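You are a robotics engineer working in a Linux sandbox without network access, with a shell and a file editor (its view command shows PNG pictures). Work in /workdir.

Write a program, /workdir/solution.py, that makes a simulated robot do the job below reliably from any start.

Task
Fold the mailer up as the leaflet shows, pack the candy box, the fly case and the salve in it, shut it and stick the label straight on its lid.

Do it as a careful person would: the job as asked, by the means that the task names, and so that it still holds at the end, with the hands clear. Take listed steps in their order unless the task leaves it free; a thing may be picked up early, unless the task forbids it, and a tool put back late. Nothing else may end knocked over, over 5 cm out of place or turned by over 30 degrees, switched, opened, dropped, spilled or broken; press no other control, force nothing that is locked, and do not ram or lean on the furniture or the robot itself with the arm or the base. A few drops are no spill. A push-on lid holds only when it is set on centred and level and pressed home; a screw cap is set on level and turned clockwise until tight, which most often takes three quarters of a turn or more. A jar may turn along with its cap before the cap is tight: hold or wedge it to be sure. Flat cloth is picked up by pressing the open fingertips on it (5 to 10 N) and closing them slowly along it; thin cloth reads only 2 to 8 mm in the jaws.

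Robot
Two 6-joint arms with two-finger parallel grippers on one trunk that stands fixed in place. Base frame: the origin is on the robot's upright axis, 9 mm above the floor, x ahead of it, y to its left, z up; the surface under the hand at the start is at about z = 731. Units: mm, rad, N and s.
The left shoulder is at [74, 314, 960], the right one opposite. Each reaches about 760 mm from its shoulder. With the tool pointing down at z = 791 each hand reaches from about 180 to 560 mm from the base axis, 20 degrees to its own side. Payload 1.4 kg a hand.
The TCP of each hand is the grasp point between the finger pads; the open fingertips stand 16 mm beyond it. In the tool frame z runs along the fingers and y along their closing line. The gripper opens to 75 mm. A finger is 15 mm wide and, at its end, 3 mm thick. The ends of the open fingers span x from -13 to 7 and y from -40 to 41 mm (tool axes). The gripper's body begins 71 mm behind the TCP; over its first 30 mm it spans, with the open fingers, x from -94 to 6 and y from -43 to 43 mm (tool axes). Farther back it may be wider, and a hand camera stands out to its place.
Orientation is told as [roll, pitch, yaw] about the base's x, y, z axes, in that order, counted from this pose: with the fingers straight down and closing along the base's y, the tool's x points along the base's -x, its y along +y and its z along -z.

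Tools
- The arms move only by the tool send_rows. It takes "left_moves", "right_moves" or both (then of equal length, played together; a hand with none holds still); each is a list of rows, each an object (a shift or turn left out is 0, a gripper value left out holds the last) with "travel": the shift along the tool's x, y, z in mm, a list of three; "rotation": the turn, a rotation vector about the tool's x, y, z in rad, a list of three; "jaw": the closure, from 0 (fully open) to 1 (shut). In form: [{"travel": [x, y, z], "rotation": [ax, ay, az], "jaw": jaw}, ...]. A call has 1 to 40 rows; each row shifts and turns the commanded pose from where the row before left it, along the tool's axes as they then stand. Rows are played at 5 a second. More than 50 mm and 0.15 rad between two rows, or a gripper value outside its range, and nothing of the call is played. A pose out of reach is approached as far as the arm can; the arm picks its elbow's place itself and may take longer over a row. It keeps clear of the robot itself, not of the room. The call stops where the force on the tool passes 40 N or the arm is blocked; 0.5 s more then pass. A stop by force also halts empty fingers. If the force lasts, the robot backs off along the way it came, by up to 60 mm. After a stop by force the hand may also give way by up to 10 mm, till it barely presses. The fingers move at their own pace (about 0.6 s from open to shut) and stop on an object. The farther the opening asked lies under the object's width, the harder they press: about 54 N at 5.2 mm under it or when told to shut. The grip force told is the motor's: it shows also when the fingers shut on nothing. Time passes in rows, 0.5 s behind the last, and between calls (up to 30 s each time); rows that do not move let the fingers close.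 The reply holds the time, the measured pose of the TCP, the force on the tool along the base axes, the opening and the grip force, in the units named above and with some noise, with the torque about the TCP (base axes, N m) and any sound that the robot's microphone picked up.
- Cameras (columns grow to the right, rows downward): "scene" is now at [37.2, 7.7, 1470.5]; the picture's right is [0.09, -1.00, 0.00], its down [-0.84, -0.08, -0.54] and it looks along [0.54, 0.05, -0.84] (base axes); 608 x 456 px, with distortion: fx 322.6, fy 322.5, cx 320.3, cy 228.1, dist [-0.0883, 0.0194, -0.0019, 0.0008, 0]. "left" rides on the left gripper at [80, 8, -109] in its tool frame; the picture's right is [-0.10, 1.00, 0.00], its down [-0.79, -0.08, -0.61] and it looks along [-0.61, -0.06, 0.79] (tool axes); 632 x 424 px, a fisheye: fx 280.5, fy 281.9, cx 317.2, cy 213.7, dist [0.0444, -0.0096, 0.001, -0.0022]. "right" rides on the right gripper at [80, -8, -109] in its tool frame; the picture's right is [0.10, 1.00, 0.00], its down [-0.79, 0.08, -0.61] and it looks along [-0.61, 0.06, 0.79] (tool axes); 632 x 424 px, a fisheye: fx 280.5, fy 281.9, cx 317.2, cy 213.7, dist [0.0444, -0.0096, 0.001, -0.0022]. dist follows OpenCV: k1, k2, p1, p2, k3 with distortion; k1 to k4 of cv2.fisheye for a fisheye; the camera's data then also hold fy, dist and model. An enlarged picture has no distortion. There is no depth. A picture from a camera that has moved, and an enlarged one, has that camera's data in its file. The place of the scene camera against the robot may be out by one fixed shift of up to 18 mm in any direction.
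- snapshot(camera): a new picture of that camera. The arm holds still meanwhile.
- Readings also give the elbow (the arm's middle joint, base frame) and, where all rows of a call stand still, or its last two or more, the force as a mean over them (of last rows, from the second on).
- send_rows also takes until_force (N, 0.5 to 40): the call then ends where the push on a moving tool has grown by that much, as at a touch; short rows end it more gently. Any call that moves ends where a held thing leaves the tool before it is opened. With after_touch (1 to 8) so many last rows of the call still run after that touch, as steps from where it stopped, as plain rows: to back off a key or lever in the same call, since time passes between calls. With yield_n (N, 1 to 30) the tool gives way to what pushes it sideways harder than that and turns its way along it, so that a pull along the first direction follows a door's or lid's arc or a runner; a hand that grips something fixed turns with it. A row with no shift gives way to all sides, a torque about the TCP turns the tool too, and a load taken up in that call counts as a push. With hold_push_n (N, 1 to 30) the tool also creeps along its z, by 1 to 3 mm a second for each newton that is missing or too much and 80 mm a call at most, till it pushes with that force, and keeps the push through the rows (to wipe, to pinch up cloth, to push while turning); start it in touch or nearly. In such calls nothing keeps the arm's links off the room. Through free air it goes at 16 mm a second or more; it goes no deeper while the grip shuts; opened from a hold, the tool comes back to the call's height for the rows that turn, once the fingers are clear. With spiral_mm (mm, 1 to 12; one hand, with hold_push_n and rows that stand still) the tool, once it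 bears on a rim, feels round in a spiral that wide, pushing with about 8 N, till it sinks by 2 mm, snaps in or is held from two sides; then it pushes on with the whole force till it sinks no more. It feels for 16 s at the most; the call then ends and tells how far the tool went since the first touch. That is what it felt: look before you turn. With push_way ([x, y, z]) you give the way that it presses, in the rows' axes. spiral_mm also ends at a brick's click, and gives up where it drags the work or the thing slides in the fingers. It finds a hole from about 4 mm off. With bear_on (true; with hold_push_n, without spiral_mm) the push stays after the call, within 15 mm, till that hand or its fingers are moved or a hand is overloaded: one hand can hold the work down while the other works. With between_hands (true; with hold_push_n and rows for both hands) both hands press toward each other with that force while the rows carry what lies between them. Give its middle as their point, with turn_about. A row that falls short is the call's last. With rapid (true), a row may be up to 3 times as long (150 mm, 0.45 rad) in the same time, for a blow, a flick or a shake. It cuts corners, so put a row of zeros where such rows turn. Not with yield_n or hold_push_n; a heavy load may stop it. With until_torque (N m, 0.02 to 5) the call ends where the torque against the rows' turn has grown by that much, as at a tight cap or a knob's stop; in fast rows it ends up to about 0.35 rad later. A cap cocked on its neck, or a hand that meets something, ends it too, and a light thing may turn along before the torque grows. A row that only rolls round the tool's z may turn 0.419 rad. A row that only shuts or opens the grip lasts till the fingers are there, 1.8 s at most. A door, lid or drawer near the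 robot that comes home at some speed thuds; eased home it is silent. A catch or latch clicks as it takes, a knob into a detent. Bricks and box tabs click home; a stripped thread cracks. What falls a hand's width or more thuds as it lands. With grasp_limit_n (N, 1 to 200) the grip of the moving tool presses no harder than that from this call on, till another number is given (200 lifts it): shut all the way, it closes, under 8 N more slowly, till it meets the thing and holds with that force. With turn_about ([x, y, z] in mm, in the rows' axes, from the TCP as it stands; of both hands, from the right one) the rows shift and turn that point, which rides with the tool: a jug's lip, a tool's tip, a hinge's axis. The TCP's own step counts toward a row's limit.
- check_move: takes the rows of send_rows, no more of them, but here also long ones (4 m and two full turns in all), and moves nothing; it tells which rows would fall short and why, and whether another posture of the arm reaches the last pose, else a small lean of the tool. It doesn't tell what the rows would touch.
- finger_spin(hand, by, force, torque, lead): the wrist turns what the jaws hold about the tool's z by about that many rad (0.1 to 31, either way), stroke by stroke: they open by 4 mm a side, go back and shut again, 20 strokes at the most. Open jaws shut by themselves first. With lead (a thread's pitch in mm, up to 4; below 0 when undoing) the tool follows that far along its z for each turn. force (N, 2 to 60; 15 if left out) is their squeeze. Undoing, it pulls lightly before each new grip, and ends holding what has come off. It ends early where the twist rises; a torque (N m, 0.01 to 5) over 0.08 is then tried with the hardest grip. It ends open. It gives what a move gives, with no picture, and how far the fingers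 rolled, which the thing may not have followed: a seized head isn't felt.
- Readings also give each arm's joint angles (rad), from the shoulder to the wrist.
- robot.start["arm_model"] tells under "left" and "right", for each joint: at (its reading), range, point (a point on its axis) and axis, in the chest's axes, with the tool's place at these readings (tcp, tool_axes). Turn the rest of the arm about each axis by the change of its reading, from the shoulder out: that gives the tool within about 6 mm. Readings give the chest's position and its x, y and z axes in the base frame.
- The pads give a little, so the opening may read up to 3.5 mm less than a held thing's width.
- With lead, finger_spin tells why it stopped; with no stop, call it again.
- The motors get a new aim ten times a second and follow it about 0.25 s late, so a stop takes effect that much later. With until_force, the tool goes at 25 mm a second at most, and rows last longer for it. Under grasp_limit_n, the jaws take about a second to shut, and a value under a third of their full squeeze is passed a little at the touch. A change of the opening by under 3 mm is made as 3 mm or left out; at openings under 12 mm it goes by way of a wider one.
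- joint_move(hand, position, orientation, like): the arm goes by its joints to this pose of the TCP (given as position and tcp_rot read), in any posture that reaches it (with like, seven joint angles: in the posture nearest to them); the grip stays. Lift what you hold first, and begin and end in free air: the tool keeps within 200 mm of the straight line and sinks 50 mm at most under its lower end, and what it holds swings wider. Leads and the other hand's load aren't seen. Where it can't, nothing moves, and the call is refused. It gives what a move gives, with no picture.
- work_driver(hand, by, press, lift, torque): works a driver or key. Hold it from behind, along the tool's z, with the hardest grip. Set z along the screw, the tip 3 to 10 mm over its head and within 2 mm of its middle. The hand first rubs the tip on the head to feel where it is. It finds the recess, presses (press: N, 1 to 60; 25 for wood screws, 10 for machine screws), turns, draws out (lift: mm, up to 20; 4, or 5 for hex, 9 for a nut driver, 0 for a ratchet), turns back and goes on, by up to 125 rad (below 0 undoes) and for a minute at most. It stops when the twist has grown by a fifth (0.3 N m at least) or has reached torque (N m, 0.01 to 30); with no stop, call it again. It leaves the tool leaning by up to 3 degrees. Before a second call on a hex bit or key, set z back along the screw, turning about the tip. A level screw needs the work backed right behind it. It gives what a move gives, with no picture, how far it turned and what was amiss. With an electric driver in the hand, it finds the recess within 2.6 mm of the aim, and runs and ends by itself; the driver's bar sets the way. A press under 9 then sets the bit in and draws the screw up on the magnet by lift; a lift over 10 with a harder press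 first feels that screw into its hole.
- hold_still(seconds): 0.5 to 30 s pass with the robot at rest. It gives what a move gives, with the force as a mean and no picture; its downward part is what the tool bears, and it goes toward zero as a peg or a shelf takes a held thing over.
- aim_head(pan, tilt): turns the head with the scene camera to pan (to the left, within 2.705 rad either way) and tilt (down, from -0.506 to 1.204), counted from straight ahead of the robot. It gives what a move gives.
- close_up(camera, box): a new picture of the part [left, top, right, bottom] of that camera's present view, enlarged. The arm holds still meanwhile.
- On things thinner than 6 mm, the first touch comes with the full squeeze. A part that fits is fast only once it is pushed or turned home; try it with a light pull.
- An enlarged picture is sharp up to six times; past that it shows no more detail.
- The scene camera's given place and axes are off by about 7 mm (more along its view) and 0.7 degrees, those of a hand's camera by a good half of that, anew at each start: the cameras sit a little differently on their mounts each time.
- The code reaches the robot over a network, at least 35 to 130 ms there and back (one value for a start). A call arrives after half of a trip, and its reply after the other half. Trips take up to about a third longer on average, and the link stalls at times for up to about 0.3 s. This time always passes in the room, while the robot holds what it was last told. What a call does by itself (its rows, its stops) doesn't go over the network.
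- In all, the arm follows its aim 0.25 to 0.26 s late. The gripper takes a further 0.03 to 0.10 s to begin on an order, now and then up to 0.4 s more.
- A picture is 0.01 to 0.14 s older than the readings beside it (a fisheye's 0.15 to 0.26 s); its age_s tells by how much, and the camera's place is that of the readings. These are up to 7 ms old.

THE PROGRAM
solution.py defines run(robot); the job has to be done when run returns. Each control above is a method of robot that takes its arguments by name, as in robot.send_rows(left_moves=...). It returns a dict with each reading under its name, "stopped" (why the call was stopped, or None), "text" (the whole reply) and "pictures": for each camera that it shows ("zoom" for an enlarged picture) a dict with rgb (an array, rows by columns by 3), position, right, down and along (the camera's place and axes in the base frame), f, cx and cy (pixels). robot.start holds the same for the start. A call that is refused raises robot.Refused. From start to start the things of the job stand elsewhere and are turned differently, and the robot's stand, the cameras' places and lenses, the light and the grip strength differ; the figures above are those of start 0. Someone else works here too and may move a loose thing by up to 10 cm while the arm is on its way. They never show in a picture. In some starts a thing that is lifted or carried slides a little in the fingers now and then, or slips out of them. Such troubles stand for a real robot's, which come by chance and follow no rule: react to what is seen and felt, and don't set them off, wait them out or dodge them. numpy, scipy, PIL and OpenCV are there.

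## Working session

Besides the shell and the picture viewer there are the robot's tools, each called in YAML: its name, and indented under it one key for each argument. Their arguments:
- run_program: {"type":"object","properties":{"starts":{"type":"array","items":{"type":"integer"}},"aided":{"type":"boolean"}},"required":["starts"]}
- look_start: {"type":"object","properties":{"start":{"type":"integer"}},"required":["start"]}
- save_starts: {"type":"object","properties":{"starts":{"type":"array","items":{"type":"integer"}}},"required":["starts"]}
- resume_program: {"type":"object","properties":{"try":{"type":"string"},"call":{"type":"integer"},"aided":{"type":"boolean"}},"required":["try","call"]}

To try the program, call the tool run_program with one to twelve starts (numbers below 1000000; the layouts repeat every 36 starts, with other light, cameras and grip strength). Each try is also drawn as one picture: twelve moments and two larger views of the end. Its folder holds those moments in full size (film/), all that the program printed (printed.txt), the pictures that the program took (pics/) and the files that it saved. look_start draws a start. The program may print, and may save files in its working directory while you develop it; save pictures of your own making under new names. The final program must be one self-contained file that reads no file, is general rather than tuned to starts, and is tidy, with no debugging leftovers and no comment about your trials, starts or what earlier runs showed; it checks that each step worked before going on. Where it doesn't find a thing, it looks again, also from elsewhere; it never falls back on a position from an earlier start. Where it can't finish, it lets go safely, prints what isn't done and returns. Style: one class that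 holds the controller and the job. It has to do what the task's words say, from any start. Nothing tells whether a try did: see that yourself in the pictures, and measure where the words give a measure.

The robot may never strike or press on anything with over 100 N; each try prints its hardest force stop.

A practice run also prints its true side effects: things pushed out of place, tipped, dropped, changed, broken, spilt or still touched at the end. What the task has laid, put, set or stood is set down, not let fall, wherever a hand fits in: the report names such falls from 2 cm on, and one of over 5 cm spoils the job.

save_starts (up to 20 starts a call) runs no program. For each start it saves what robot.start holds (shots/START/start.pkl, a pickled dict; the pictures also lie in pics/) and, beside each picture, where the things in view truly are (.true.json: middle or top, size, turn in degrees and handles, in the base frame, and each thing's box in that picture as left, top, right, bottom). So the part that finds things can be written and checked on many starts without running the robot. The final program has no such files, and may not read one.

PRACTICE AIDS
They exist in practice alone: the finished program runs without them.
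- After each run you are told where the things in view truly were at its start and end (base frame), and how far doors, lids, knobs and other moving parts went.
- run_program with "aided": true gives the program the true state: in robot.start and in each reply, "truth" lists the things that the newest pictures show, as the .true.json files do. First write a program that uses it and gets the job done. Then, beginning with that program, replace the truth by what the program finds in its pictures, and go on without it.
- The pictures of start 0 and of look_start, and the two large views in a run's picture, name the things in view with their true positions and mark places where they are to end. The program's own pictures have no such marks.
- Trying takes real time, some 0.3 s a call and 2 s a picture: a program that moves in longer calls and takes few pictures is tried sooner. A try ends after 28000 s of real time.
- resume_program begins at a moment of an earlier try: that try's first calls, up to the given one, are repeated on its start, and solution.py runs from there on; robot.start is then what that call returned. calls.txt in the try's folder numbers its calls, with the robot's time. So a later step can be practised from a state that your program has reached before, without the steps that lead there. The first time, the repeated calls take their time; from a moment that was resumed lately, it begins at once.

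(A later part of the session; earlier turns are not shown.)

run_program:
  starts: [1355,1391,1386,1368,1397,1398,1394,1401,1390,1385,1402,1380]
  aided: true

```text
start 1355: the program ran to its end; ended at 1427 s after 855 calls; force stops 0; side effects: none; picture: runs/123_start1355/film.png
truly, at the start (base frame, mm): mailer middle [459.0, -22.0, 749.0], turned -72.0 degrees; candy box middle [525.0, 254.0, 756.0], turned 19.0 degrees; mailer inside top [463.0, -21.0, 751.0], turned -72.0 degrees; fly case middle [348.0, 304.0, 756.0], turned 93.0 degrees; salve middle [494.0, 386.0, 756.0], turned 110.0 degrees; label middle [599.0, -354.0, 823.0], turned -39.0 degrees; mailer front wall middle [383.0, -47.0, 749.0], turned to 0.0 degrees (shut 90.0, open 0.0); mailer left front ear middle [349.0, 60.0, 749.0], turned to -0.0 degrees (shut 90.0, open 0.0); mailer right front ear middle [419.0, -154.0, 749.0], turned to -0.0 degrees (shut 90.0, open 0.0); mailer left inner wall middle [401.0, 155.0, 749.0], turned to -0.0 degrees (shut 90.0, open 0.0); mailer left wall top middle [411.0, 125.0, 749.0], turned to -0.0 degrees (shut 90.0, open 0.0); mailer left outer wall middle [421.0, 94.0, 749.0], turned to -0.0 degrees (shut 90.0, open 0.0); mailer right outer wall middle [497.0, -139.0, 749.0], turned to -0.0 degrees (shut 90.0, open 0.0); mailer right wall top middle [507.0, -169.0, 749.0], turned to -0.0 degrees (shut 90.0, open 0.0); mailer left back ear middle [499.0, 109.0, 749.0], turned to 0.0 degrees (shut 90.0, open 0.0); mailer back wall middle [536.0, 3.0, 749.0], turned to -0.0 degrees (shut 90.0, open 0.0)
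truly, at the end (base frame, mm): mailer middle [442.0, 39.0, 749.0], turned -82.0 degrees; label middle [443.0, 17.0, 807.0], turned -82.0 degrees; mailer left wall top middle [430.0, 128.0, 807.0], turned to 86.7 degrees (shut 90.0, open 0.0); mailer left front ear middle [401.0, 124.0, 777.0], turned to 89.4 degrees (shut 90.0, open 0.0); mailer left outer wall middle [430.0, 131.0, 778.0], turned to 89.5 degrees (shut 90.0, open 0.0); mailer left inner wall middle [431.0, 124.0, 779.0], turned to 92.6 degrees (shut 90.0, open 0.0); mailer left lid wing middle [433.0, 118.0, 784.0], turned to 95.6 degrees (shut 90.0, open 0.0); label feeder middle [627.0, -318.0, 785.0], turned -39.0 degrees; mailer leaflet middle [665.0, 448.0, 880.0], turned -76.0 degrees; mailer right front ear middle [425.0, -55.0, 777.0], turned to 89.5 degrees (shut 90.0, open 0.0); mailer right wall top middle [454.0, -51.0, 807.0], turned to 86.2 degrees (shut 90.0, open 0.0)
truly, parts that move: mailer front wall turns from 90 (shut) to 0 (open) degrees: 0 at the start, 0 to 144.9 on the way, 89.3 at the end; mailer left front ear turns from 90 (shut) to 0 (open) degrees: -0 at the start, -23.6 to 152.9 on the way, 89.4 at the end; mailer right front ear turns from 90 (shut) to 0 (open) degrees: -0 at the start, -23.6 to 162.6 on the way, 89.5 at the end; mailer left inner wall turns from 90 (shut) to 0 (open) degrees: -0 at the start, -0.9 to 134.6 on the way, 92.6 at the end; mailer left wall top turns from 90 (shut) to 0 (open) degrees: -0 at the start, -1.1 to 93.3 on the way, 86.7 at the end; mailer left outer wall turns from 90 (shut) to 0 (open) degrees: -0 at the start, -0 to 90.5 on the way, 89.5 at the end; mailer right outer wall turns from 90 (shut) to 0 (open) degrees: -0 at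 the start, -0 to 90.5 on the way, 89.5 at the end; mailer right wall top turns from 90 (shut) to 0 (open) degrees: -0 at the start, -0.4 to 92.8 on the way, 86.2 at the end

start 1391: the program ran to its end; ended at 1430 s after 842 calls; force stops 0; side effects: none; picture: runs/123_start1391/film.png
truly, at the start (base frame, mm): mailer middle [459.0, -22.0, 750.0], turned -72.0 degrees; candy box middle [525.0, 254.0, 757.0], turned 19.0 degrees; mailer inside top [463.0, -21.0, 751.0], turned -72.0 degrees; fly case middle [348.0, 304.0, 757.0], turned 93.0 degrees; salve middle [494.0, 386.0, 757.0], turned 110.0 degrees; label middle [599.0, -354.0, 824.0], turned -39.0 degrees; mailer left inner wall middle [401.0, 155.0, 750.0], turned to -0.0 degrees (shut 90.0, open 0.0); mailer left wall top middle [411.0, 125.0, 750.0], turned to -0.0 degrees (shut 90.0, open 0.0); mailer left outer wall middle [421.0, 94.0, 750.0], turned to -0.0 degrees (shut 90.0, open 0.0); mailer left front ear middle [349.0, 60.0, 750.0], turned to -0.0 degrees (shut 90.0, open 0.0); mailer left back ear middle [499.0, 109.0, 750.0], turned to 0.0 degrees (shut 90.0, open 0.0); mailer left lid wing middle [579.0, 125.0, 750.0], turned to 0.0 degrees (shut 90.0, open 0.0); mailer front wall middle [383.0, -47.0, 750.0], turned to 0.0 degrees (shut 90.0, open 0.0); mailer back wall middle [536.0, 3.0, 750.0], turned to -0.0 degrees (shut 90.0, open 0.0); mailer lid middle [611.0, 27.0, 750.0], turned to -0.0 degrees (shut 90.0, open 0.0); mailer right front ear middle [419.0, -154.0, 750.0], turned to -0.0 degrees (shut 90.0, open 0.0)
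truly, at the end (base frame, mm): mailer middle [440.0, 42.0, 750.0], turned -78.0 degrees; label middle [447.0, 21.0, 808.0], turned -77.0 degrees; mailer left wall top middle [421.0, 131.0, 808.0], turned to 85.5 degrees (shut 90.0, open 0.0); mailer left front ear middle [392.0, 124.0, 778.0], turned to 89.4 degrees (shut 90.0, open 0.0); mailer left outer wall middle [420.0, 134.0, 779.0], turned to 89.5 degrees (shut 90.0, open 0.0); mailer left inner wall middle [422.0, 127.0, 780.0], turned to 93.8 degrees (shut 90.0, open 0.0); mailer left lid wing middle [424.0, 120.0, 785.0], turned to 96.5 degrees (shut 90.0, open 0.0); mailer leaflet middle [665.0, 448.0, 881.0], turned -76.0 degrees; label feeder middle [627.0, -319.0, 786.0], turned -39.0 degrees; mailer lid middle [440.0, 42.0, 806.0], turned to 91.5 degrees (shut 90.0, open 0.0); mailer right front ear middle [430.0, -52.0, 778.0], turned to 89.4 degrees (shut 90.0, open 0.0); mailer right wall top middle [459.0, -46.0, 808.0], turned to 85.6 degrees (shut 90.0, open 0.0); mailer front wall middle [389.0, 31.0, 779.0], turned to 89.3 degrees (shut 90.0, open 0.0); mailer tuck flap middle [392.0, 32.0, 778.0], turned to 88.1 degrees (shut 90.0, open 0.0)
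truly, parts that move: mailer left inner wall turns from 90 (shut) to 0 (open) degrees: -0 at the start, -1.6 to 134.1 on the way, 93.8 at the end; mailer left wall top turns from 90 (shut) to 0 (open) degrees: -0 at the start, -0 to 93.6 on the way, 85.5 at the end; mailer left outer wall turns from 90 (shut) to 0 (open) degrees: -0 at the start, -0 to 90.5 on the way, 89.5 at the end; mailer left front ear turns from 90 (shut) to 0 (open) degrees: -0 at the start, -23.6 to 154 on the way, 89.4 at the end; mailer left back ear turns from 90 (shut) to 0 (open) degrees: 0 at the start, -12.1 to 153.5 on the way, 89.5 at the end; mailer left lid wing turns from 90 (shut) to 0 (open) degrees: 0 at the start, -0.8 to 164.2 on the way, 96.5 at the end; mailer front wall turns from 90 (shut) to 0 (open) degrees: 0 at the start, 0 to 144.8 on the way, 89.3 at the end; mailer back wall turns from 90 (shut) to 0 (open) degrees: -0 at the start, -0.1 to 148.2 on the way, 91.2 at the end

start 1386: the program ran to its end; ended at 1420 s after 857 calls; force stops 0; side effects: none; picture: runs/123_start1386/film.png
truly, at the start (base frame, mm): mailer middle [539.0, -32.0, 739.0], turned 137.0 degrees; candy box middle [462.0, 242.0, 746.0], turned 107.0 degrees; mailer inside top [536.0, -35.0, 741.0], turned 137.0 degrees; fly case middle [342.0, 308.0, 746.0], turned 84.0 degrees; salve middle [438.0, 392.0, 746.0], turned -99.0 degrees; label middle [260.0, -344.0, 813.0], turned -90.0 degrees; mailer right inner wall middle [403.0, 95.0, 739.0], turned to -0.0 degrees (shut 90.0, open 0.0); mailer right wall top middle [426.0, 74.0, 739.0], turned to -0.0 degrees (shut 90.0, open 0.0); mailer right outer wall middle [450.0, 52.0, 739.0], turned to -0.0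 degrees (shut 90.0, open 0.0); mailer right lid wing middle [355.0, -78.0, 739.0], turned to 0.0 degrees (shut 90.0, open 0.0); mailer right front ear middle [512.0, 102.0, 739.0], turned to -0.0 degrees (shut 90.0, open 0.0); mailer right back ear middle [403.0, -13.0, 739.0], turned to 0.0 degrees (shut 90.0, open 0.0); mailer tuck flap middle [378.0, -203.0, 739.0], turned to -0.0 degrees (shut 90.0, open 0.0); mailer lid middle [430.0, -149.0, 739.0], turned to -0.0 degrees (shut 90.0, open 0.0); mailer back wall middle [484.0, -91.0, 739.0], turned to -0.0 degrees (shut 90.0, open 0.0); label feeder middle [305.0, -344.0, 775.0], turned -90.0 degrees
truly, at the end (base frame, mm): mailer middle [444.0, 41.0, 739.0], turned -90.0 degrees; label middle [447.0, 20.0, 797.0], turned -90.0 degrees; label feeder middle [313.0, -328.0, 775.0], turned -92.0 degrees; mailer left wall top middle [444.0, 131.0, 798.0], turned to 83.0 degrees (shut 90.0, open 0.0); mailer left front ear middle [415.0, 131.0, 767.0], turned to 89.4 degrees (shut 90.0, open 0.0); mailer left outer wall middle [444.0, 134.0, 769.0], turned to 89.6 degrees (shut 90.0, open 0.0); mailer left inner wall middle [444.0, 127.0, 770.0], turned to 96.3 degrees (shut 90.0, open 0.0); mailer left lid wing middle [445.0, 120.0, 774.0], turned to 96.5 degrees (shut 90.0, open 0.0); mailer right wall top middle [445.0, -49.0, 798.0], turned to 86.6 degrees (shut 90.0, open 0.0); mailer front wall middle [393.0, 41.0, 768.0], turned to 89.3 degrees (shut 90.0, open 0.0)
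truly, parts that move: mailer right inner wall turns from 90 (shut) to 0 (open) degrees: -0 at the start, -0 to 136 on the way, 92.7 at the end; mailer right wall top turns from 90 (shut) to 0 (open) degrees: -0 at the start, -0 to 94.1 on the way, 86.6 at the end; mailer right outer wall turns from 90 (shut) to 0 (open) degrees: -0 at the start, -0 to 90.5 on the way, 89.5 at the end; mailer right lid wing turns from 90 (shut) to 0 (open) degrees: 0 at the start, -13 to 168.3 on the way, 98.7 at the end; mailer right front ear turns from 90 (shut) to 0 (open) degrees: -0 at the start, -46.8 to 162.2 on the way, 89.4 at the end; mailer right back ear turns from 90 (shut) to 0 (open) degrees: 0 at the start, -36.7 to 160.7 on the way, 89.5 at the end; mailer tuck flap turns from 90 (shut) to 0 (open) degrees: -0 at the start, -0.1 to 112.3 on the way, 88.1 at the end; mailer lid turns from 90 (shut) to 0 (open) degrees: -0 at the start, -4.1 to 91.5 on the way, 91.5 at the end

start 1368: the program ran to its end; ended at 1324 s after 788 calls; force stops 0; side effects: none; picture: runs/123_start1368/film.png
truly, at the start (base frame, mm): mailer middle [456.0, 27.0, 744.0], turned -88.0 degrees; candy box middle [550.0, 343.0, 751.0], turned -52.0 degrees; mailer inside top [460.0, 27.0, 745.0], turned -88.0 degrees; fly case middle [601.0, 231.0, 751.0], turned 12.0 degrees; salve middle [554.0, 446.0, 751.0], turned 72.0 degrees; label middle [427.0, -286.0, 817.0], turned -68.0 degrees; mailer right front ear middle [381.0, -88.0, 744.0], turned to -0.0 degrees (shut 90.0, open 0.0); mailer front wall middle [376.0, 24.0, 744.0], turned to 0.0 degrees (shut 90.0, open 0.0); mailer right outer wall middle [461.0, -95.0, 744.0], turned to -0.0 degrees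 (shut 90.0, open 0.0); mailer right wall top middle [462.0, -128.0, 744.0], turned to -0.0 degrees (shut 90.0, open 0.0); mailer left front ear middle [373.0, 136.0, 744.0], turned to -0.0 degrees (shut 90.0, open 0.0); mailer right inner wall middle [463.0, -159.0, 744.0], turned to -0.0 degrees (shut 90.0, open 0.0); label feeder middle [470.0, -269.0, 780.0], turned -68.0 degrees; mailer left outer wall middle [451.0, 150.0, 744.0], turned to -0.0 degrees (shut 90.0, open 0.0); mailer right back ear middle [539.0, -82.0, 744.0], turned to 0.0 degrees (shut 90.0, open 0.0); mailer back wall middle [537.0, 30.0, 744.0], turned to -0.0 degrees (shut 90.0, open 0.0)
truly, at the end (base frame, mm): mailer middle [430.0, 71.0, 744.0], turned -88.0 degrees; label middle [427.0, 50.0, 801.0], turned -87.0 degrees; label feeder middle [470.0, -269.0, 780.0], turned -68.0 degrees; mailer left wall top middle [427.0, 161.0, 802.0], turned to 81.1 degrees (shut 90.0, open 0.0); mailer left front ear middle [398.0, 160.0, 771.0], turned to 89.4 degrees (shut 90.0, open 0.0); mailer left outer wall middle [427.0, 165.0, 773.0], turned to 89.6 degrees (shut 90.0, open 0.0); mailer left inner wall middle [427.0, 158.0, 774.0], turned to 98.1 degrees (shut 90.0, open 0.0); mailer left lid wing middle [428.0, 151.0, 778.0], turned to 95.8 degrees (shut 90.0, open 0.0); mailer front wall middle [378.0, 70.0, 772.0], turned to 89.3 degrees (shut 90.0, open 0.0); mailer tuck flap middle [381.0, 70.0, 771.0], turned to 88.0 degrees (shut 90.0, open 0.0); mailer lid middle [430.0, 71.0, 799.0], turned to 91.5 degrees (shut 90.0, open 0.0)
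truly, parts that move: mailer right front ear turns from 90 (shut) to 0 (open) degrees: -0 at the start, -35.4 to 159.6 on the way, 89.4 at the end; mailer front wall turns from 90 (shut) to 0 (open) degrees: 0 at the start, 0 to 148.7 on the way, 89.3 at the end; mailer right outer wall turns from 90 (shut) to 0 (open) degrees: -0 at the start, -0 to 90.5 on the way, 89.5 at the end; mailer right wall top turns from 90 (shut) to 0 (open) degrees: -0 at the start, -0.7 to 93.4 on the way, 86.8 at the end; mailer left front ear turns from 90 (shut) to 0 (open) degrees: -0 at the start, -35.4 to 155.7 on the way, 89.4 at the end; mailer right inner wall turns from 90 (shut) to 0 (open) degrees: -0 at the start, -0 to 134.9 on the way, 92.5 at the end; mailer left outer wall turns from 90 (shut) to 0 (open) degrees: -0 at the start, -0 to 90.5 on the way, 89.6 at the end; mailer right back ear turns from 90 (shut) to 0 (open) degrees: 0 at the start, -32.2 to 157.2 on the way, 89.5 at the end

start 1397: the program ran to its end; ended at 1256 s after 793 calls; force stops 0; side effects: none; picture: runs/123_start1397/film.png
truly, at the start (base frame, mm): mailer middle [408.0, -18.0, 732.0], turned -73.0 degrees; candy box middle [336.0, 391.0, 739.0], turned 1.0 degrees; mailer inside top [412.0, -16.0, 733.0], turned -73.0 degrees; fly case middle [482.0, 298.0, 739.0], turned -116.0 degrees; salve middle [434.0, 437.0, 739.0], turned -89.0 degrees; label middle [574.0, -238.0, 806.0], turned -118.0 degrees; mailer left inner wall middle [354.0, 161.0, 732.0], turned to -0.0 degrees (shut 90.0, open 0.0); mailer left wall top middle [363.0, 131.0, 732.0], turned to -0.0 degrees (shut 90.0, open 0.0); mailer right inner wall middle [462.0, -196.0, 732.0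], turned to -0.0 degrees (shut 90.0, open 0.0); mailer left outer wall middle [372.0, 100.0, 732.0], turned to -0.0 degrees (shut 90.0, open 0.0); label feeder middle [615.0, -260.0, 768.0], turned -118.0 degrees; mailer left front ear middle [300.0, 67.0, 732.0], turned to -0.0 degrees (shut 90.0, open 0.0); mailer right wall top middle [453.0, -166.0, 732.0], turned to -0.0 degrees (shut 90.0, open 0.0); mailer right front ear middle [365.0, -148.0, 732.0], turned to -0.0 degrees (shut 90.0, open 0.0); mailer left back ear middle [451.0, 113.0, 732.0], turned to 0.0 degrees (shut 90.0, open 0.0); mailer right outer wall middle [443.0, -135.0, 732.0], turned to -0.0 degrees (shut 90.0, open 0.0)
truly, at the end (base frame, mm): mailer middle [430.0, 52.0, 732.0], turned -89.0 degrees; label middle [435.0, 30.0, 790.0], turned -89.0 degrees; mailer left wall top middle [428.0, 142.0, 790.0], turned to 85.3 degrees (shut 90.0, open 0.0); mailer left front ear middle [399.0, 141.0, 760.0], turned to 89.4 degrees (shut 90.0, open 0.0); mailer left outer wall middle [428.0, 145.0, 761.0], turned to 89.5 degrees (shut 90.0, open 0.0); mailer left inner wall middle [428.0, 138.0, 762.0], turned to 93.9 degrees (shut 90.0, open 0.0); mailer left lid wing middle [430.0, 131.0, 767.0], turned to 96.6 degrees (shut 90.0, open 0.0); mailer leaflet middle [648.0, 451.0, 863.0], turned -84.0 degrees; mailer front wall middle [378.0, 51.0, 761.0], turned to 89.3 degrees (shut 90.0, open 0.0); mailer tuck flap middle [381.0, 51.0, 760.0], turned to 88.1 degrees (shut 90.0, open 0.0); mailer lid middle [431.0, 52.0, 788.0], turned to 91.5 degrees (shut 90.0, open 0.0)
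truly, parts that move: mailer left inner wall turns from 90 (shut) to 0 (open) degrees: -0 at the start, -1.2 to 134.9 on the way, 93.9 at the end; mailer left wall top turns from 90 (shut) to 0 (open) degrees: -0 at the start, -0.8 to 93.6 on the way, 85.3 at the end; mailer right inner wall turns from 90 (shut) to 0 (open) degrees: -0 at the start, -0.1 to 136.9 on the way, 91.9 at the end; mailer left outer wall turns from 90 (shut) to 0 (open) degrees: -0 at the start, -0 to 90.5 on the way, 89.5 at the end; mailer left front ear turns from 90 (shut) to 0 (open) degrees: -0 at the start, -27.9 to 154.8 on the way, 89.4 at the end; mailer right wall top turns from 90 (shut) to 0 (open) degrees: -0 at the start, -1.3 to 94.1 on the way, 87.4 at the end; mailer right front ear turns from 90 (shut) to 0 (open) degrees: -0 at the start, -27.9 to 161.2 on the way, 89.4 at the end; mailer left back ear turns from 90 (shut) to 0 (open) degrees: 0 at the start, -18 to 152.5 on the way, 89.5 at the end

start 1398: the program ran to its end; ended at 1483 s after 866 calls; force stops 0; side effects: none; picture: runs/123_start1398/film.png
truly, at the start (base frame, mm): mailer middle [360.0, -78.0, 745.0], turned -84.0 degrees; candy box middle [474.0, 203.0, 752.0], turned 11.0 degrees; mailer inside top [364.0, -77.0, 746.0], turned -84.0 degrees; fly case middle [490.0, 342.0, 752.0], turned -38.0 degrees; salve middle [271.0, 348.0, 752.0], turned 93.0 degrees; label middle [524.0, -293.0, 819.0], turned -61.0 degrees; mailer front wall middle [280.0, -86.0, 745.0], turned to 0.0 degrees (shut 90.0, open 0.0); mailer left inner wall middle [340.0, 108.0, 745.0], turned to -0.0 degrees (shut 90.0, open 0.0); mailer left front ear middle [269.0, 26.0, 745.0], turned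 to -0.0 degrees (shut 90.0, open 0.0); mailer left wall top middle [344.0, 76.0, 745.0], turned to -0.0 degrees (shut 90.0, open 0.0); mailer right front ear middle [293.0, -198.0, 745.0], turned to -0.0 degrees (shut 90.0, open 0.0); mailer left outer wall middle [347.0, 44.0, 745.0], turned to -0.0 degrees (shut 90.0, open 0.0); mailer left back ear middle [427.0, 42.0, 745.0], turned to 0.0 degrees (shut 90.0, open 0.0); mailer right outer wall middle [373.0, -200.0, 745.0], turned to -0.0 degrees (shut 90.0, open 0.0); mailer back wall middle [440.0, -69.0, 745.0], turned to -0.0 degrees (shut 90.0, open 0.0); mailer left lid wing middle [508.0, 41.0, 745.0], turned to 0.0 degrees (shut 90.0, open 0.0)
truly, at the end (base frame, mm): mailer middle [451.0, 60.0, 745.0], turned -91.0 degrees; label middle [452.0, 37.0, 802.0], turned -93.0 degrees; mailer left wall top middle [453.0, 150.0, 803.0], turned to 84.5 degrees (shut 90.0, open 0.0); mailer left front ear middle [424.0, 150.0, 773.0], turned to 89.4 degrees (shut 90.0, open 0.0); mailer left outer wall middle [454.0, 153.0, 774.0], turned to 89.5 degrees (shut 90.0, open 0.0); mailer left inner wall middle [453.0, 146.0, 775.0], turned to 94.7 degrees (shut 90.0, open 0.0); label feeder middle [564.0, -272.0, 781.0], turned -61.0 degrees; mailer left lid wing middle [454.0, 139.0, 780.0], turned to 97.9 degrees (shut 90.0, open 0.0); mailer front wall middle [399.0, 61.0, 774.0], turned to 89.3 degrees (shut 90.0, open 0.0); mailer tuck flap middle [402.0, 61.0, 773.0], turned to 88.1 degrees (shut 90.0, open 0.0); mailer leaflet middle [662.0, 317.0, 876.0], turned -90.0 degrees; mailer lid middle [452.0, 60.0, 800.0], turned to 91.5 degrees (shut 90.0, open 0.0)
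truly, parts that move: mailer front wall turns from 90 (shut) to 0 (open) degrees: 0 at the start, 0 to 146.2 on the way, 89.3 at the end; mailer left inner wall turns from 90 (shut) to 0 (open) degrees: -0 at the start, -0 to 136.1 on the way, 94.7 at the end; mailer left front ear turns from 90 (shut) to 0 (open) degrees: -0 at the start, -27.3 to 154.9 on the way, 89.4 at the end; mailer left wall top turns from 90 (shut) to 0 (open) degrees: -0 at the start, -2.5 to 93.7 on the way, 84.5 at the end; mailer right front ear turns from 90 (shut) to 0 (open) degrees: -0 at the start, -27.3 to 164.8 on the way, 89.4 at the end; mailer left outer wall turns from 90 (shut) to 0 (open) degrees: -0 at the start, -0 to 90.5 on the way, 89.5 at the end; mailer left back ear turns from 90 (shut) to 0 (open) degrees: 0 at the start, -15.5 to 151.9 on the way, 89.5 at the end; mailer right outer wall turns from 90 (shut) to 0 (open) degrees: -0 at the start, -0 to 90.5 on the way, 89.5 at the end

start 1394: the program ran to its end; ended at 1411 s after 856 calls; force stops 0; side effects: none; picture: runs/123_start1394/film.png
truly, at the start (base frame, mm): mailer middle [377.0, 163.0, 734.0], turned -93.0 degrees; candy box middle [338.0, 628.0, 741.0], turned 91.0 degrees; mailer inside top [381.0, 163.0, 736.0], turned -93.0 degrees; fly case middle [291.0, 487.0, 741.0], turned -102.0 degrees; salve middle [198.0, 473.0, 741.0], turned -144.0 degrees; label middle [434.0, -160.0, 808.0], turned -63.0 degrees; mailer right front ear middle [292.0, 55.0, 734.0], turned to -0.0 degrees (shut 90.0, open 0.0); mailer right outer wall middle [370.0, 40.0, 734.0], turned to -0.0 degrees (shut 90.0, open 0.0); mailer right wall top middle [368.0, 8.0, 734.0], turned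 to -0.0 degrees (shut 90.0, open 0.0); mailer left inner wall middle [387.0, 349.0, 734.0], turned to -0.0 degrees (shut 90.0, open 0.0); mailer right inner wall middle [367.0, -23.0, 734.0], turned to -0.0 degrees (shut 90.0, open 0.0); mailer left wall top middle [385.0, 317.0, 734.0], turned to -0.0 degrees (shut 90.0, open 0.0); mailer front wall middle [297.0, 167.0, 734.0], turned to 0.0 degrees (shut 90.0, open 0.0); mailer left outer wall middle [384.0, 285.0, 734.0], turned to -0.0 degrees (shut 90.0, open 0.0); mailer left front ear middle [304.0, 279.0, 734.0], turned to -0.0 degrees (shut 90.0, open 0.0); mailer right back ear middle [450.0, 46.0, 734.0], turned to 0.0 degrees (shut 90.0, open 0.0)
truly, at the end (base frame, mm): mailer middle [408.0, 123.0, 734.0], turned -96.0 degrees; label middle [405.0, 101.0, 792.0], turned -95.0 degrees; mailer left wall top middle [417.0, 212.0, 793.0], turned to 79.7 degrees (shut 90.0, open 0.0); mailer left front ear middle [388.0, 215.0, 762.0], turned to 89.5 degrees (shut 90.0, open 0.0); mailer left outer wall middle [417.0, 216.0, 763.0], turned to 89.6 degrees (shut 90.0, open 0.0); mailer left inner wall middle [417.0, 209.0, 765.0], turned to 99.5 degrees (shut 90.0, open 0.0); mailer left lid wing middle [417.0, 202.0, 769.0], turned to 96.9 degrees (shut 90.0, open 0.0); mailer front wall middle [356.0, 128.0, 763.0], turned to 89.3 degrees (shut 90.0, open 0.0); mailer tuck flap middle [359.0, 128.0, 762.0], turned to 88.0 degrees (shut 90.0, open 0.0); mailer lid middle [408.0, 123.0, 790.0], turned to 91.5 degrees (shut 90.0, open 0.0); mailer leaflet middle [534.0, 611.0, 865.0], turned -81.0 degrees; label feeder middle [475.0, -140.0, 770.0], turned -63.0 degrees; mailer back wall middle [458.0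, 117.0, 763.0], turned to 91.2 degrees (shut 90.0, open 0.0); mailer right wall top middle [398.0, 33.0, 792.0], turned to 88.4 degrees (shut 90.0, open 0.0)
truly, parts that move: mailer right front ear turns from 90 (shut) to 0 (open) degrees: -0 at the start, -26.8 to 159.4 on the way, 89.4 at the end; mailer right outer wall turns from 90 (shut) to 0 (open) degrees: -0 at the start, -0 to 90.5 on the way, 89.5 at the end; mailer right wall top turns from 90 (shut) to 0 (open) degrees: -0 at the start, -2.4 to 94.7 on the way, 88.4 at the end; mailer left inner wall turns from 90 (shut) to 0 (open) degrees: -0 at the start, -0 to 136 on the way, 99.5 at the end; mailer right inner wall turns from 90 (shut) to 0 (open) degrees: -0 at the start, -0 to 137.3 on the way, 90.9 at the end; mailer left wall top turns from 90 (shut) to 0 (open) degrees: -0 at the start, -0.7 to 94.4 on the way, 79.7 at the end; mailer front wall turns from 90 (shut) to 0 (open) degrees: 0 at the start, 0 to 146 on the way, 89.3 at the end; mailer left outer wall turns from 90 (shut) to 0 (open) degrees: -0 at the start, -0 to 90.5 on the way, 89.6 at the end

start 1401: the program ran to its end; ended at 1377 s after 843 calls; force stops 0; side effects: none; picture: runs/123_start1401/film.png
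truly, at the start (base frame, mm): mailer middle [339.0, 0.0, 738.0], turned -66.0 degrees; candy box middle [213.0, 401.0, 745.0], turned 134.0 degrees; mailer inside top [343.0, 2.0, 740.0], turned -66.0 degrees; fly case middle [383.0, 340.0, 745.0], turned 84.0 degrees; salve middle [301.0, 304.0, 745.0], turned 8.0 degrees; label middle [551.0, -189.0, 812.0], turned -112.0 degrees; mailer front wall middle [266.0, -32.0, 738.0], turned to 0.0 degrees (shut 90.0, open 0.0); mailer right front ear middle [312.0, -134.0, 738.0], turned to -0.0 degrees (shut 90.0, open 0.0); mailer left front ear middle [221.0, 71.0, 738.0], turned to -0.0 degrees (shut 90.0, open 0.0); mailer right outer wall middle [389.0, -112.0, 738.0], turned to -0.0 degrees (shut 90.0, open 0.0); mailer left inner wall middle [263.0, 171.0, 738.0], turned to -0.0 degrees (shut 90.0, open 0.0); mailer left outer wall middle [289.0, 112.0, 738.0], turned to -0.0 degrees (shut 90.0, open 0.0); mailer back wall middle [413.0, 33.0, 738.0], turned to -0.0 degrees (shut 90.0, open 0.0); mailer right wall top middle [402.0, -141.0, 738.0], turned to -0.0 degrees (shut 90.0, open 0.0); mailer left wall top middle [276.0, 142.0, 738.0], turned to -0.0 degrees (shut 90.0, open 0.0); mailer right back ear middle [457.0, -70.0, 738.0], turned to 0.0 degrees (shut 90.0, open 0.0)
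truly, at the end (base frame, mm): mailer middle [423.0, 103.0, 738.0], turned -89.0 degrees; label middle [427.0, 83.0, 796.0], turned -89.0 degrees; mailer leaflet middle [530.0, 465.0, 869.0], turned -76.0 degrees; mailer left wall top middle [421.0, 193.0, 797.0], turned to 81.6 degrees (shut 90.0, open 0.0); mailer left front ear middle [392.0, 192.0, 766.0], turned to 89.4 degrees (shut 90.0, open 0.0); mailer left outer wall middle [421.0, 196.0, 768.0], turned to 89.6 degrees (shut 90.0, open 0.0); mailer left inner wall middle [421.0, 189.0, 769.0], turned to 97.7 degrees (shut 90.0, open 0.0); mailer left lid wing middle [423.0, 182.0, 773.0], turned to 96.4 degrees (shut 90.0, open 0.0); mailer front wall middle [371.0, 102.0, 767.0], turned to 89.3 degrees (shut 90.0, open 0.0); mailer tuck flap middle [374.0, 102.0, 766.0], turned to 88.1 degrees (shut 90.0, open 0.0); mailer lid middle [423.0, 103.0, 794.0], turned to 91.5 degrees (shut 90.0, open 0.0); mailer back wall middle [474.0, 104.0, 767.0], turned to 91.2 degrees (shut 90.0, open 0.0)
truly, parts that move: mailer front wall turns from 90 (shut) to 0 (open) degrees: 0 at the start, 0 to 146.9 on the way, 89.3 at the end; mailer right front ear turns from 90 (shut) to 0 (open) degrees: -0 at the start, -27.9 to 161.8 on the way, 89.4 at the end; mailer left front ear turns from 90 (shut) to 0 (open) degrees: -0 at the start, -27.9 to 152.4 on the way, 89.4 at the end; mailer right outer wall turns from 90 (shut) to 0 (open) degrees: -0 at the start, -0 to 90.5 on the way, 89.5 at the end; mailer left inner wall turns from 90 (shut) to 0 (open) degrees: -0 at the start, -0 to 135.8 on the way, 97.7 at the end; mailer left outer wall turns from 90 (shut) to 0 (open) degrees: -0 at the start, -0 to 90.5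 on the way, 89.6 at the end; mailer back wall turns from 90 (shut) to 0 (open) degrees: -0 at the start, -0.1 to 150.8 on the way, 91.2 at the end; mailer right wall top turns from 90 (shut) to 0 (open) degrees: -0 at the start, -0.1 to 93.2 on the way, 87.2 at the end

start 1390: the program ran to its end; ended at 1506 s after 910 calls; force stops 0; side effects: none; picture: runs/123_start1390/film.png
truly, at the start (base frame, mm): mailer middle [411.0, 75.0, 751.0], turned 114.0 degrees; candy box middle [479.0, 311.0, 758.0], turned 88.0 degrees; mailer inside top [408.0, 73.0, 753.0], turned 114.0 degrees; fly case middle [453.0, 425.0, 758.0], turned -22.0 degrees; salve middle [304.0, 334.0, 758.0], turned 101.0 degrees; label middle [275.0, -318.0, 825.0], turned -79.0 degrees; mailer lid middle [265.0, 11.0, 751.0], turned to -0.0 degrees (shut 90.0, open 0.0); mailer left lid wing middle [306.0, -84.0, 751.0], turned to 0.0 degrees (shut 90.0, open 0.0); mailer tuck flap middle [196.0, -19.0, 751.0], turned to -0.0 degrees (shut 90.0, open 0.0); mailer back wall middle [337.0, 42.0, 751.0], turned to -0.0 degrees (shut 90.0, open 0.0); mailer left back ear middle [384.0, -60.0, 751.0], turned to 0.0 degrees (shut 90.0, open 0.0); mailer right lid wing middle [224.0, 105.0, 751.0], turned to 0.0 degrees (shut 90.0, open 0.0); mailer right back ear middle [294.0, 146.0, 751.0], turned to 0.0 degrees (shut 90.0, open 0.0); mailer left outer wall middle [461.0, -37.0, 751.0], turned to -0.0 degrees (shut 90.0, open 0.0); mailer left wall top middle [474.0, -67.0, 751.0], turned to -0.0 degrees (shut 90.0, open 0.0); mailer left inner wall middle [486.0, -96.0, 751.0], turned to -0.0 degrees (shut 90.0, open 0.0)
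truly, at the end (base frame, mm): mailer middle [425.0, 84.0, 751.0], turned -87.0 degrees; label middle [433.0, 64.0, 809.0], turned -90.0 degrees; label feeder middle [319.0, -309.0, 787.0], turned -79.0 degrees; mailer left wall top middle [420.0, 174.0, 810.0], turned to 83.3 degrees (shut 90.0, open 0.0); mailer left front ear middle [391.0, 172.0, 779.0], turned to 89.4 degrees (shut 90.0, open 0.0); mailer left outer wall middle [420.0, 177.0, 781.0], turned to 89.6 degrees (shut 90.0, open 0.0); mailer left inner wall middle [421.0, 170.0, 782.0], turned to 96.0 degrees (shut 90.0, open 0.0); mailer left lid wing middle [422.0, 164.0, 786.0], turned to 94.8 degrees (shut 90.0, open 0.0); mailer leaflet middle [615.0, 411.0, 882.0], turned -95.0 degrees; mailer front wall middle [374.0, 81.0, 780.0], turned to 89.3 degrees (shut 90.0, open 0.0); mailer tuck flap middle [377.0, 81.0, 779.0], turned to 88.0 degrees (shut 90.0, open 0.0); mailer lid middle [426.0, 84.0, 807.0], turned to 91.5 degrees (shut 90.0, open 0.0)
truly, parts that move: mailer lid turns from 90 (shut) to 0 (open) degrees: -0 at the start, -4.3 to 91.5 on the way, 91.5 at the end; mailer left lid wing turns from 90 (shut) to 0 (open) degrees: 0 at the start, -0.2 to 161.1 on the way, 94.8 at the end; mailer tuck flap turns from 90 (shut) to 0 (open) degrees: -0 at the start, -0 to 110 on the way, 88 at the end; mailer back wall turns from 90 (shut) to 0 (open) degrees: -0 at the start, -0.1 to 150.1 on the way, 91.2 at the end; mailer left back ear turns from 90 (shut) to 0 (open) degrees: 0 at the start, -16.7 to 151.8 on the way, 89.5 at the end; mailer right lid wing turns from 90 (shut) to 0 (open) degrees: 0 at the start, -13.3 to 164.9 on the way, 96.6 at the end; mailer right back ear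 turns from 90 (shut) to 0 (open) degrees: 0 at the start, -35.4 to 161 on the way, 89.5 at the end; mailer left outer wall turns from 90 (shut) to 0 (open) degrees: -0 at the start, -0.1 to 90.5 on the way, 89.6 at the end

start 1385: the program ran to its end; ended at 1364 s after 862 calls; force stops 0; side effects: none; picture: runs/123_start1385/film.png
truly, at the start (base frame, mm): mailer middle [477.0, -100.0, 733.0], turned -93.0 degrees; candy box middle [456.0, 235.0, 740.0], turned -80.0 degrees; mailer inside top [481.0, -100.0, 734.0], turned -93.0 degrees; fly case middle [526.0, 382.0, 740.0], turned -32.0 degrees; salve middle [362.0, 114.0, 740.0], turned 2.0 degrees; label middle [469.0, -368.0, 807.0], turned -125.0 degrees; mailer right front ear middle [392.0, -208.0, 733.0], turned to -0.0 degrees (shut 90.0, open 0.0); mailer front wall middle [397.0, -96.0, 733.0], turned to 0.0 degrees (shut 90.0, open 0.0); mailer right outer wall middle [471.0, -222.0, 733.0], turned to -0.0 degrees (shut 90.0, open 0.0); mailer left inner wall middle [486.0, 86.0, 733.0], turned to -0.0 degrees (shut 90.0, open 0.0); mailer right wall top middle [469.0, -255.0, 733.0], turned to -0.0 degrees (shut 90.0, open 0.0); mailer left front ear middle [404.0, 16.0, 733.0], turned to -0.0 degrees (shut 90.0, open 0.0); mailer left wall top middle [485.0, 55.0, 733.0], turned to -0.0 degrees (shut 90.0, open 0.0); mailer right inner wall middle [467.0, -286.0, 733.0], turned to -0.0 degrees (shut 90.0, open 0.0); mailer left outer wall middle [483.0, 22.0, 733.0], turned to -0.0 degrees (shut 90.0, open 0.0); mailer right back ear middle [550.0, -216.0, 733.0], turned to 0.0 degrees (shut 90.0, open 0.0)
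truly, at the end (base frame, mm): mailer middle [431.0, 48.0, 733.0], turned -91.0 degrees; label middle [433.0, 29.0, 790.0], turned -91.0 degrees; label feeder middle [506.0, -394.0, 769.0], turned -125.0 degrees; mailer left wall top middle [432.0, 138.0, 791.0], turned to 83.9 degrees (shut 90.0, open 0.0); mailer left front ear middle [403.0, 139.0, 761.0], turned to 89.4 degrees (shut 90.0, open 0.0); mailer left outer wall middle [433.0, 142.0, 762.0], turned to 89.5 degrees (shut 90.0, open 0.0); mailer left inner wall middle [432.0, 134.0, 763.0], turned to 95.4 degrees (shut 90.0, open 0.0); mailer left lid wing middle [433.0, 127.0, 768.0], turned to 96.9 degrees (shut 90.0, open 0.0)
truly, parts that move: mailer right front ear turns from 90 (shut) to 0 (open) degrees: -0 at the start, -33.6 to 161.6 on the way, 89.4 at the end; mailer front wall turns from 90 (shut) to 0 (open) degrees: 0 at the start, 0 to 148.3 on the way, 89.3 at the end; mailer right outer wall turns from 90 (shut) to 0 (open) degrees: -0 at the start, -0 to 90.5 on the way, 89.5 at the end; mailer left inner wall turns from 90 (shut) to 0 (open) degrees: -0 at the start, -0 to 136.8 on the way, 95.4 at the end; mailer right wall top turns from 90 (shut) to 0 (open) degrees: -0 at the start, -1.6 to 93.9 on the way, 87.5 at the end; mailer left front ear turns from 90 (shut) to 0 (open) degrees: -0 at the start, -33.6 to 154.4 on the way, 89.4 at the end; mailer left wall top turns from 90 (shut) to 0 (open) degrees: -0 at the start, -2.5 to 94.4 on the way, 83.9 at the end; mailer right inner wall turns from 90 (shut) to 0 (open) degrees: -0 at the start, -0 to 135.6 on the way, 91.8 at the end

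start 1402: the program ran to its end; ended at 1371 s after 801 calls; force stops 0; side effects: none; picture: runs/123_start1402/film.png
truly, at the start (base frame, mm): mailer middle [419.0, 33.0, 732.0], turned -67.0 degrees; candy box middle [538.0, 513.0, 739.0], turned -11.0 degrees; mailer inside top [423.0, 35.0, 733.0], turned -67.0 degrees; fly case middle [507.0, 399.0, 739.0], turned -168.0 degrees; salve middle [486.0, 297.0, 739.0], turned 29.0 degrees; label middle [593.0, -174.0, 805.0], turned -76.0 degrees; mailer right inner wall middle [490.0, -139.0, 732.0], turned to -0.0 degrees (shut 90.0, open 0.0); mailer right front ear middle [389.0, -101.0, 732.0], turned to -0.0 degrees (shut 90.0, open 0.0); mailer right wall top middle [478.0, -110.0, 732.0], turned to -0.0 degrees (shut 90.0, open 0.0); label feeder middle [637.0, -163.0, 768.0], turned -76.0 degrees; mailer right outer wall middle [466.0, -80.0, 732.0], turned to -0.0 degrees (shut 90.0, open 0.0)
truly, at the end (base frame, mm): mailer middle [416.0, 46.0, 732.0], turned -101.0 degrees; label middle [412.0, 27.0, 789.0], turned -101.0 degrees; mailer left wall top middle [433.0, 134.0, 790.0], turned to 83.2 degrees (shut 90.0, open 0.0); mailer left front ear middle [404.0, 140.0, 759.0], turned to 89.4 degrees (shut 90.0, open 0.0); mailer left outer wall middle [434.0, 138.0, 761.0], turned to 89.6 degrees (shut 90.0, open 0.0); mailer left inner wall middle [432.0, 131.0, 762.0], turned to 96.0 degrees (shut 90.0, open 0.0); mailer left lid wing middle [432.0, 123.0, 766.0], turned to 99.1 degrees (shut 90.0, open 0.0); mailer front wall middle [365.0, 56.0, 760.0], turned to 89.3 degrees (shut 90.0, open 0.0); mailer tuck flap middle [368.0, 55.0, 759.0], turned to 88.1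 degrees (shut 90.0, open 0.0); mailer right wall top middle [398.0, -43.0, 790.0], turned to 86.6 degrees (shut 90.0, open 0.0)
truly, parts that move: mailer right inner wall turns from 90 (shut) to 0 (open) degrees: -0 at the start, -0 to 135.8 on the way, 92.6 at the end; mailer right front ear turns from 90 (shut) to 0 (open) degrees: -0 at the start, -31.6 to 163.9 on the way, 89.4 at the end; mailer right wall top turns from 90 (shut) to 0 (open) degrees: -0 at the start, -0 to 93.8 on the way, 86.6 at the end; mailer right outer wall turns from 90 (shut) to 0 (open) degrees: -0 at the start, -0 to 90.5 on the way, 89.5 at the end; mailer left inner wall turns from 90 (shut) to 0 (open) degrees: -0 at the start, -0 to 137.4 on the way, 96 at the end; mailer left wall top turns from 90 (shut) to 0 (open) degrees: -0 at the start, -0.7 to 94.8 on the way, 83.2 at the end; mailer left outer wall turns from 90 (shut) to 0 (open) degrees: -0 at the start, -0 to 90.5 on the way, 89.6 at the end; mailer left front ear turns from 90 (shut) to 0 (open) degrees: -0 at the start, -31.6 to 155.2 on the way, 89.4 at the end

start 1380: the program ran to its end; ended at 1378 s after 838 calls; force stops 0; side effects: none; picture: runs/123_start1380/film.png
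truly, at the start (base frame, mm): mailer middle [359.0, -144.0, 745.0], turned 32.0 degrees; candy box middle [579.0, 344.0, 752.0], turned 101.0 degrees; mailer inside top [356.0, -140.0, 746.0], turned 32.0 degrees; fly case middle [452.0, 378.0, 752.0], turned 75.0 degrees; salve middle [391.0, 224.0, 752.0], turned 124.0 degrees; label middle [237.0, -380.0, 819.0], turned -90.0 degrees; mailer back wall middle [316.0, -75.0, 745.0], turned to -0.0 degrees (shut 90.0, open 0.0); mailer left back ear middle [221.0, -137.0, 745.0], turned to 0.0 degrees (shut 90.0, open 0.0); mailer left outer wall middle [255.0, -209.0, 745.0], turned to -0.0 degrees (shut 90.0, open 0.0); mailer front wall middle [401.0, -211.0, 745.0], turned to 0.0 degrees (shut 90.0, open 0.0); mailer lid middle [274.0, -9.0, 745.0], turned to -0.0 degrees (shut 90.0, open 0.0); mailer left wall top middle [228.0, -226.0, 745.0], turned to -0.0 degrees (shut 90.0, open 0.0); mailer left front ear middle [306.0, -270.0, 745.0], turned to -0.0 degrees (shut 90.0, open 0.0); mailer left lid wing middle [186.0, -63.0, 745.0], turned to 0.0 degrees (shut 90.0, open 0.0); mailer right back ear middle [412.0, -17.0, 745.0], turned to 0.0 degrees (shut 90.0, open 0.0); mailer right outer wall middle [462.0, -78.0, 745.0], turned to -0.0 degrees (shut 90.0, open 0.0)
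truly, at the end (base frame, mm): mailer middle [439.0, 42.0, 745.0], turned -87.0 degrees; label middle [446.0, 21.0, 803.0], turned -88.0 degrees; label feeder middle [282.0, -379.0, 781.0], turned -90.0 degrees; mailer left wall top middle [433.0, 132.0, 803.0], turned to 82.8 degrees (shut 90.0, open 0.0); mailer left front ear middle [404.0, 130.0, 773.0], turned to 89.4 degrees (shut 90.0, open 0.0); mailer left outer wall middle [433.0, 135.0, 774.0], turned to 89.6 degrees (shut 90.0, open 0.0); mailer left inner wall middle [433.0, 128.0, 776.0], turned to 96.5 degrees (shut 90.0, open 0.0); mailer left lid wing middle [435.0, 122.0, 780.0], turned to 96.1 degrees (shut 90.0, open 0.0); mailer right wall top middle [444.0, -48.0, 803.0], turned to 85.4 degrees (shut 90.0, open 0.0); mailer right front ear middle [415.0, -50.0, 773.0], turned to 89.4 degrees (shut 90.0, open 0.0); mailer front wall middle [387.0, 39.0, 774.0], turned to 89.3 degrees (shut 90.0, open 0.0); mailer right outer wall middle [444.0, -51.0, 774.0], turned to 89.5 degrees (shut 90.0, open 0.0); mailer tuck flap middle [390.0, 39.0, 773.0], turned to 88.1 degrees (shut 90.0, open 0.0)
truly, parts that move: mailer back wall turns from 90 (shut) to 0 (open) degrees: -0 at the start, -0.2 to 150 on the way, 91.2 at the end; mailer left back ear turns from 90 (shut) to 0 (open) degrees: 0 at the start, -15.8 to 154.4 on the way, 89.5 at the end; mailer left outer wall turns from 90 (shut) to 0 (open) degrees: -0 at the start, -0 to 90.5 on the way, 89.6 at the end; mailer front wall turns from 90 (shut) to 0 (open) degrees: 0 at the start, 0 to 145.8 on the way, 89.3 at the end; mailer lid turns from 90 (shut) to 0 (open) degrees: -0 at the start, -4.1 to 91.5 on the way, 91.5 at the end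; mailer left wall top turns from 90 (shut) to 0 (open) degrees: -0 at the start, -0.9 to 93.5 on the way, 82.8 at the end; mailer left front ear turns from 90 (shut) to 0 (open) degrees: -0 at the start, -26.2 to 152.7 on the way, 89.4 at the end; mailer left lid wing turns from 90 (shut) to 0 (open) degrees: 0 at the start, -0.8 to 163.2 on the way, 96.1 at the end
```

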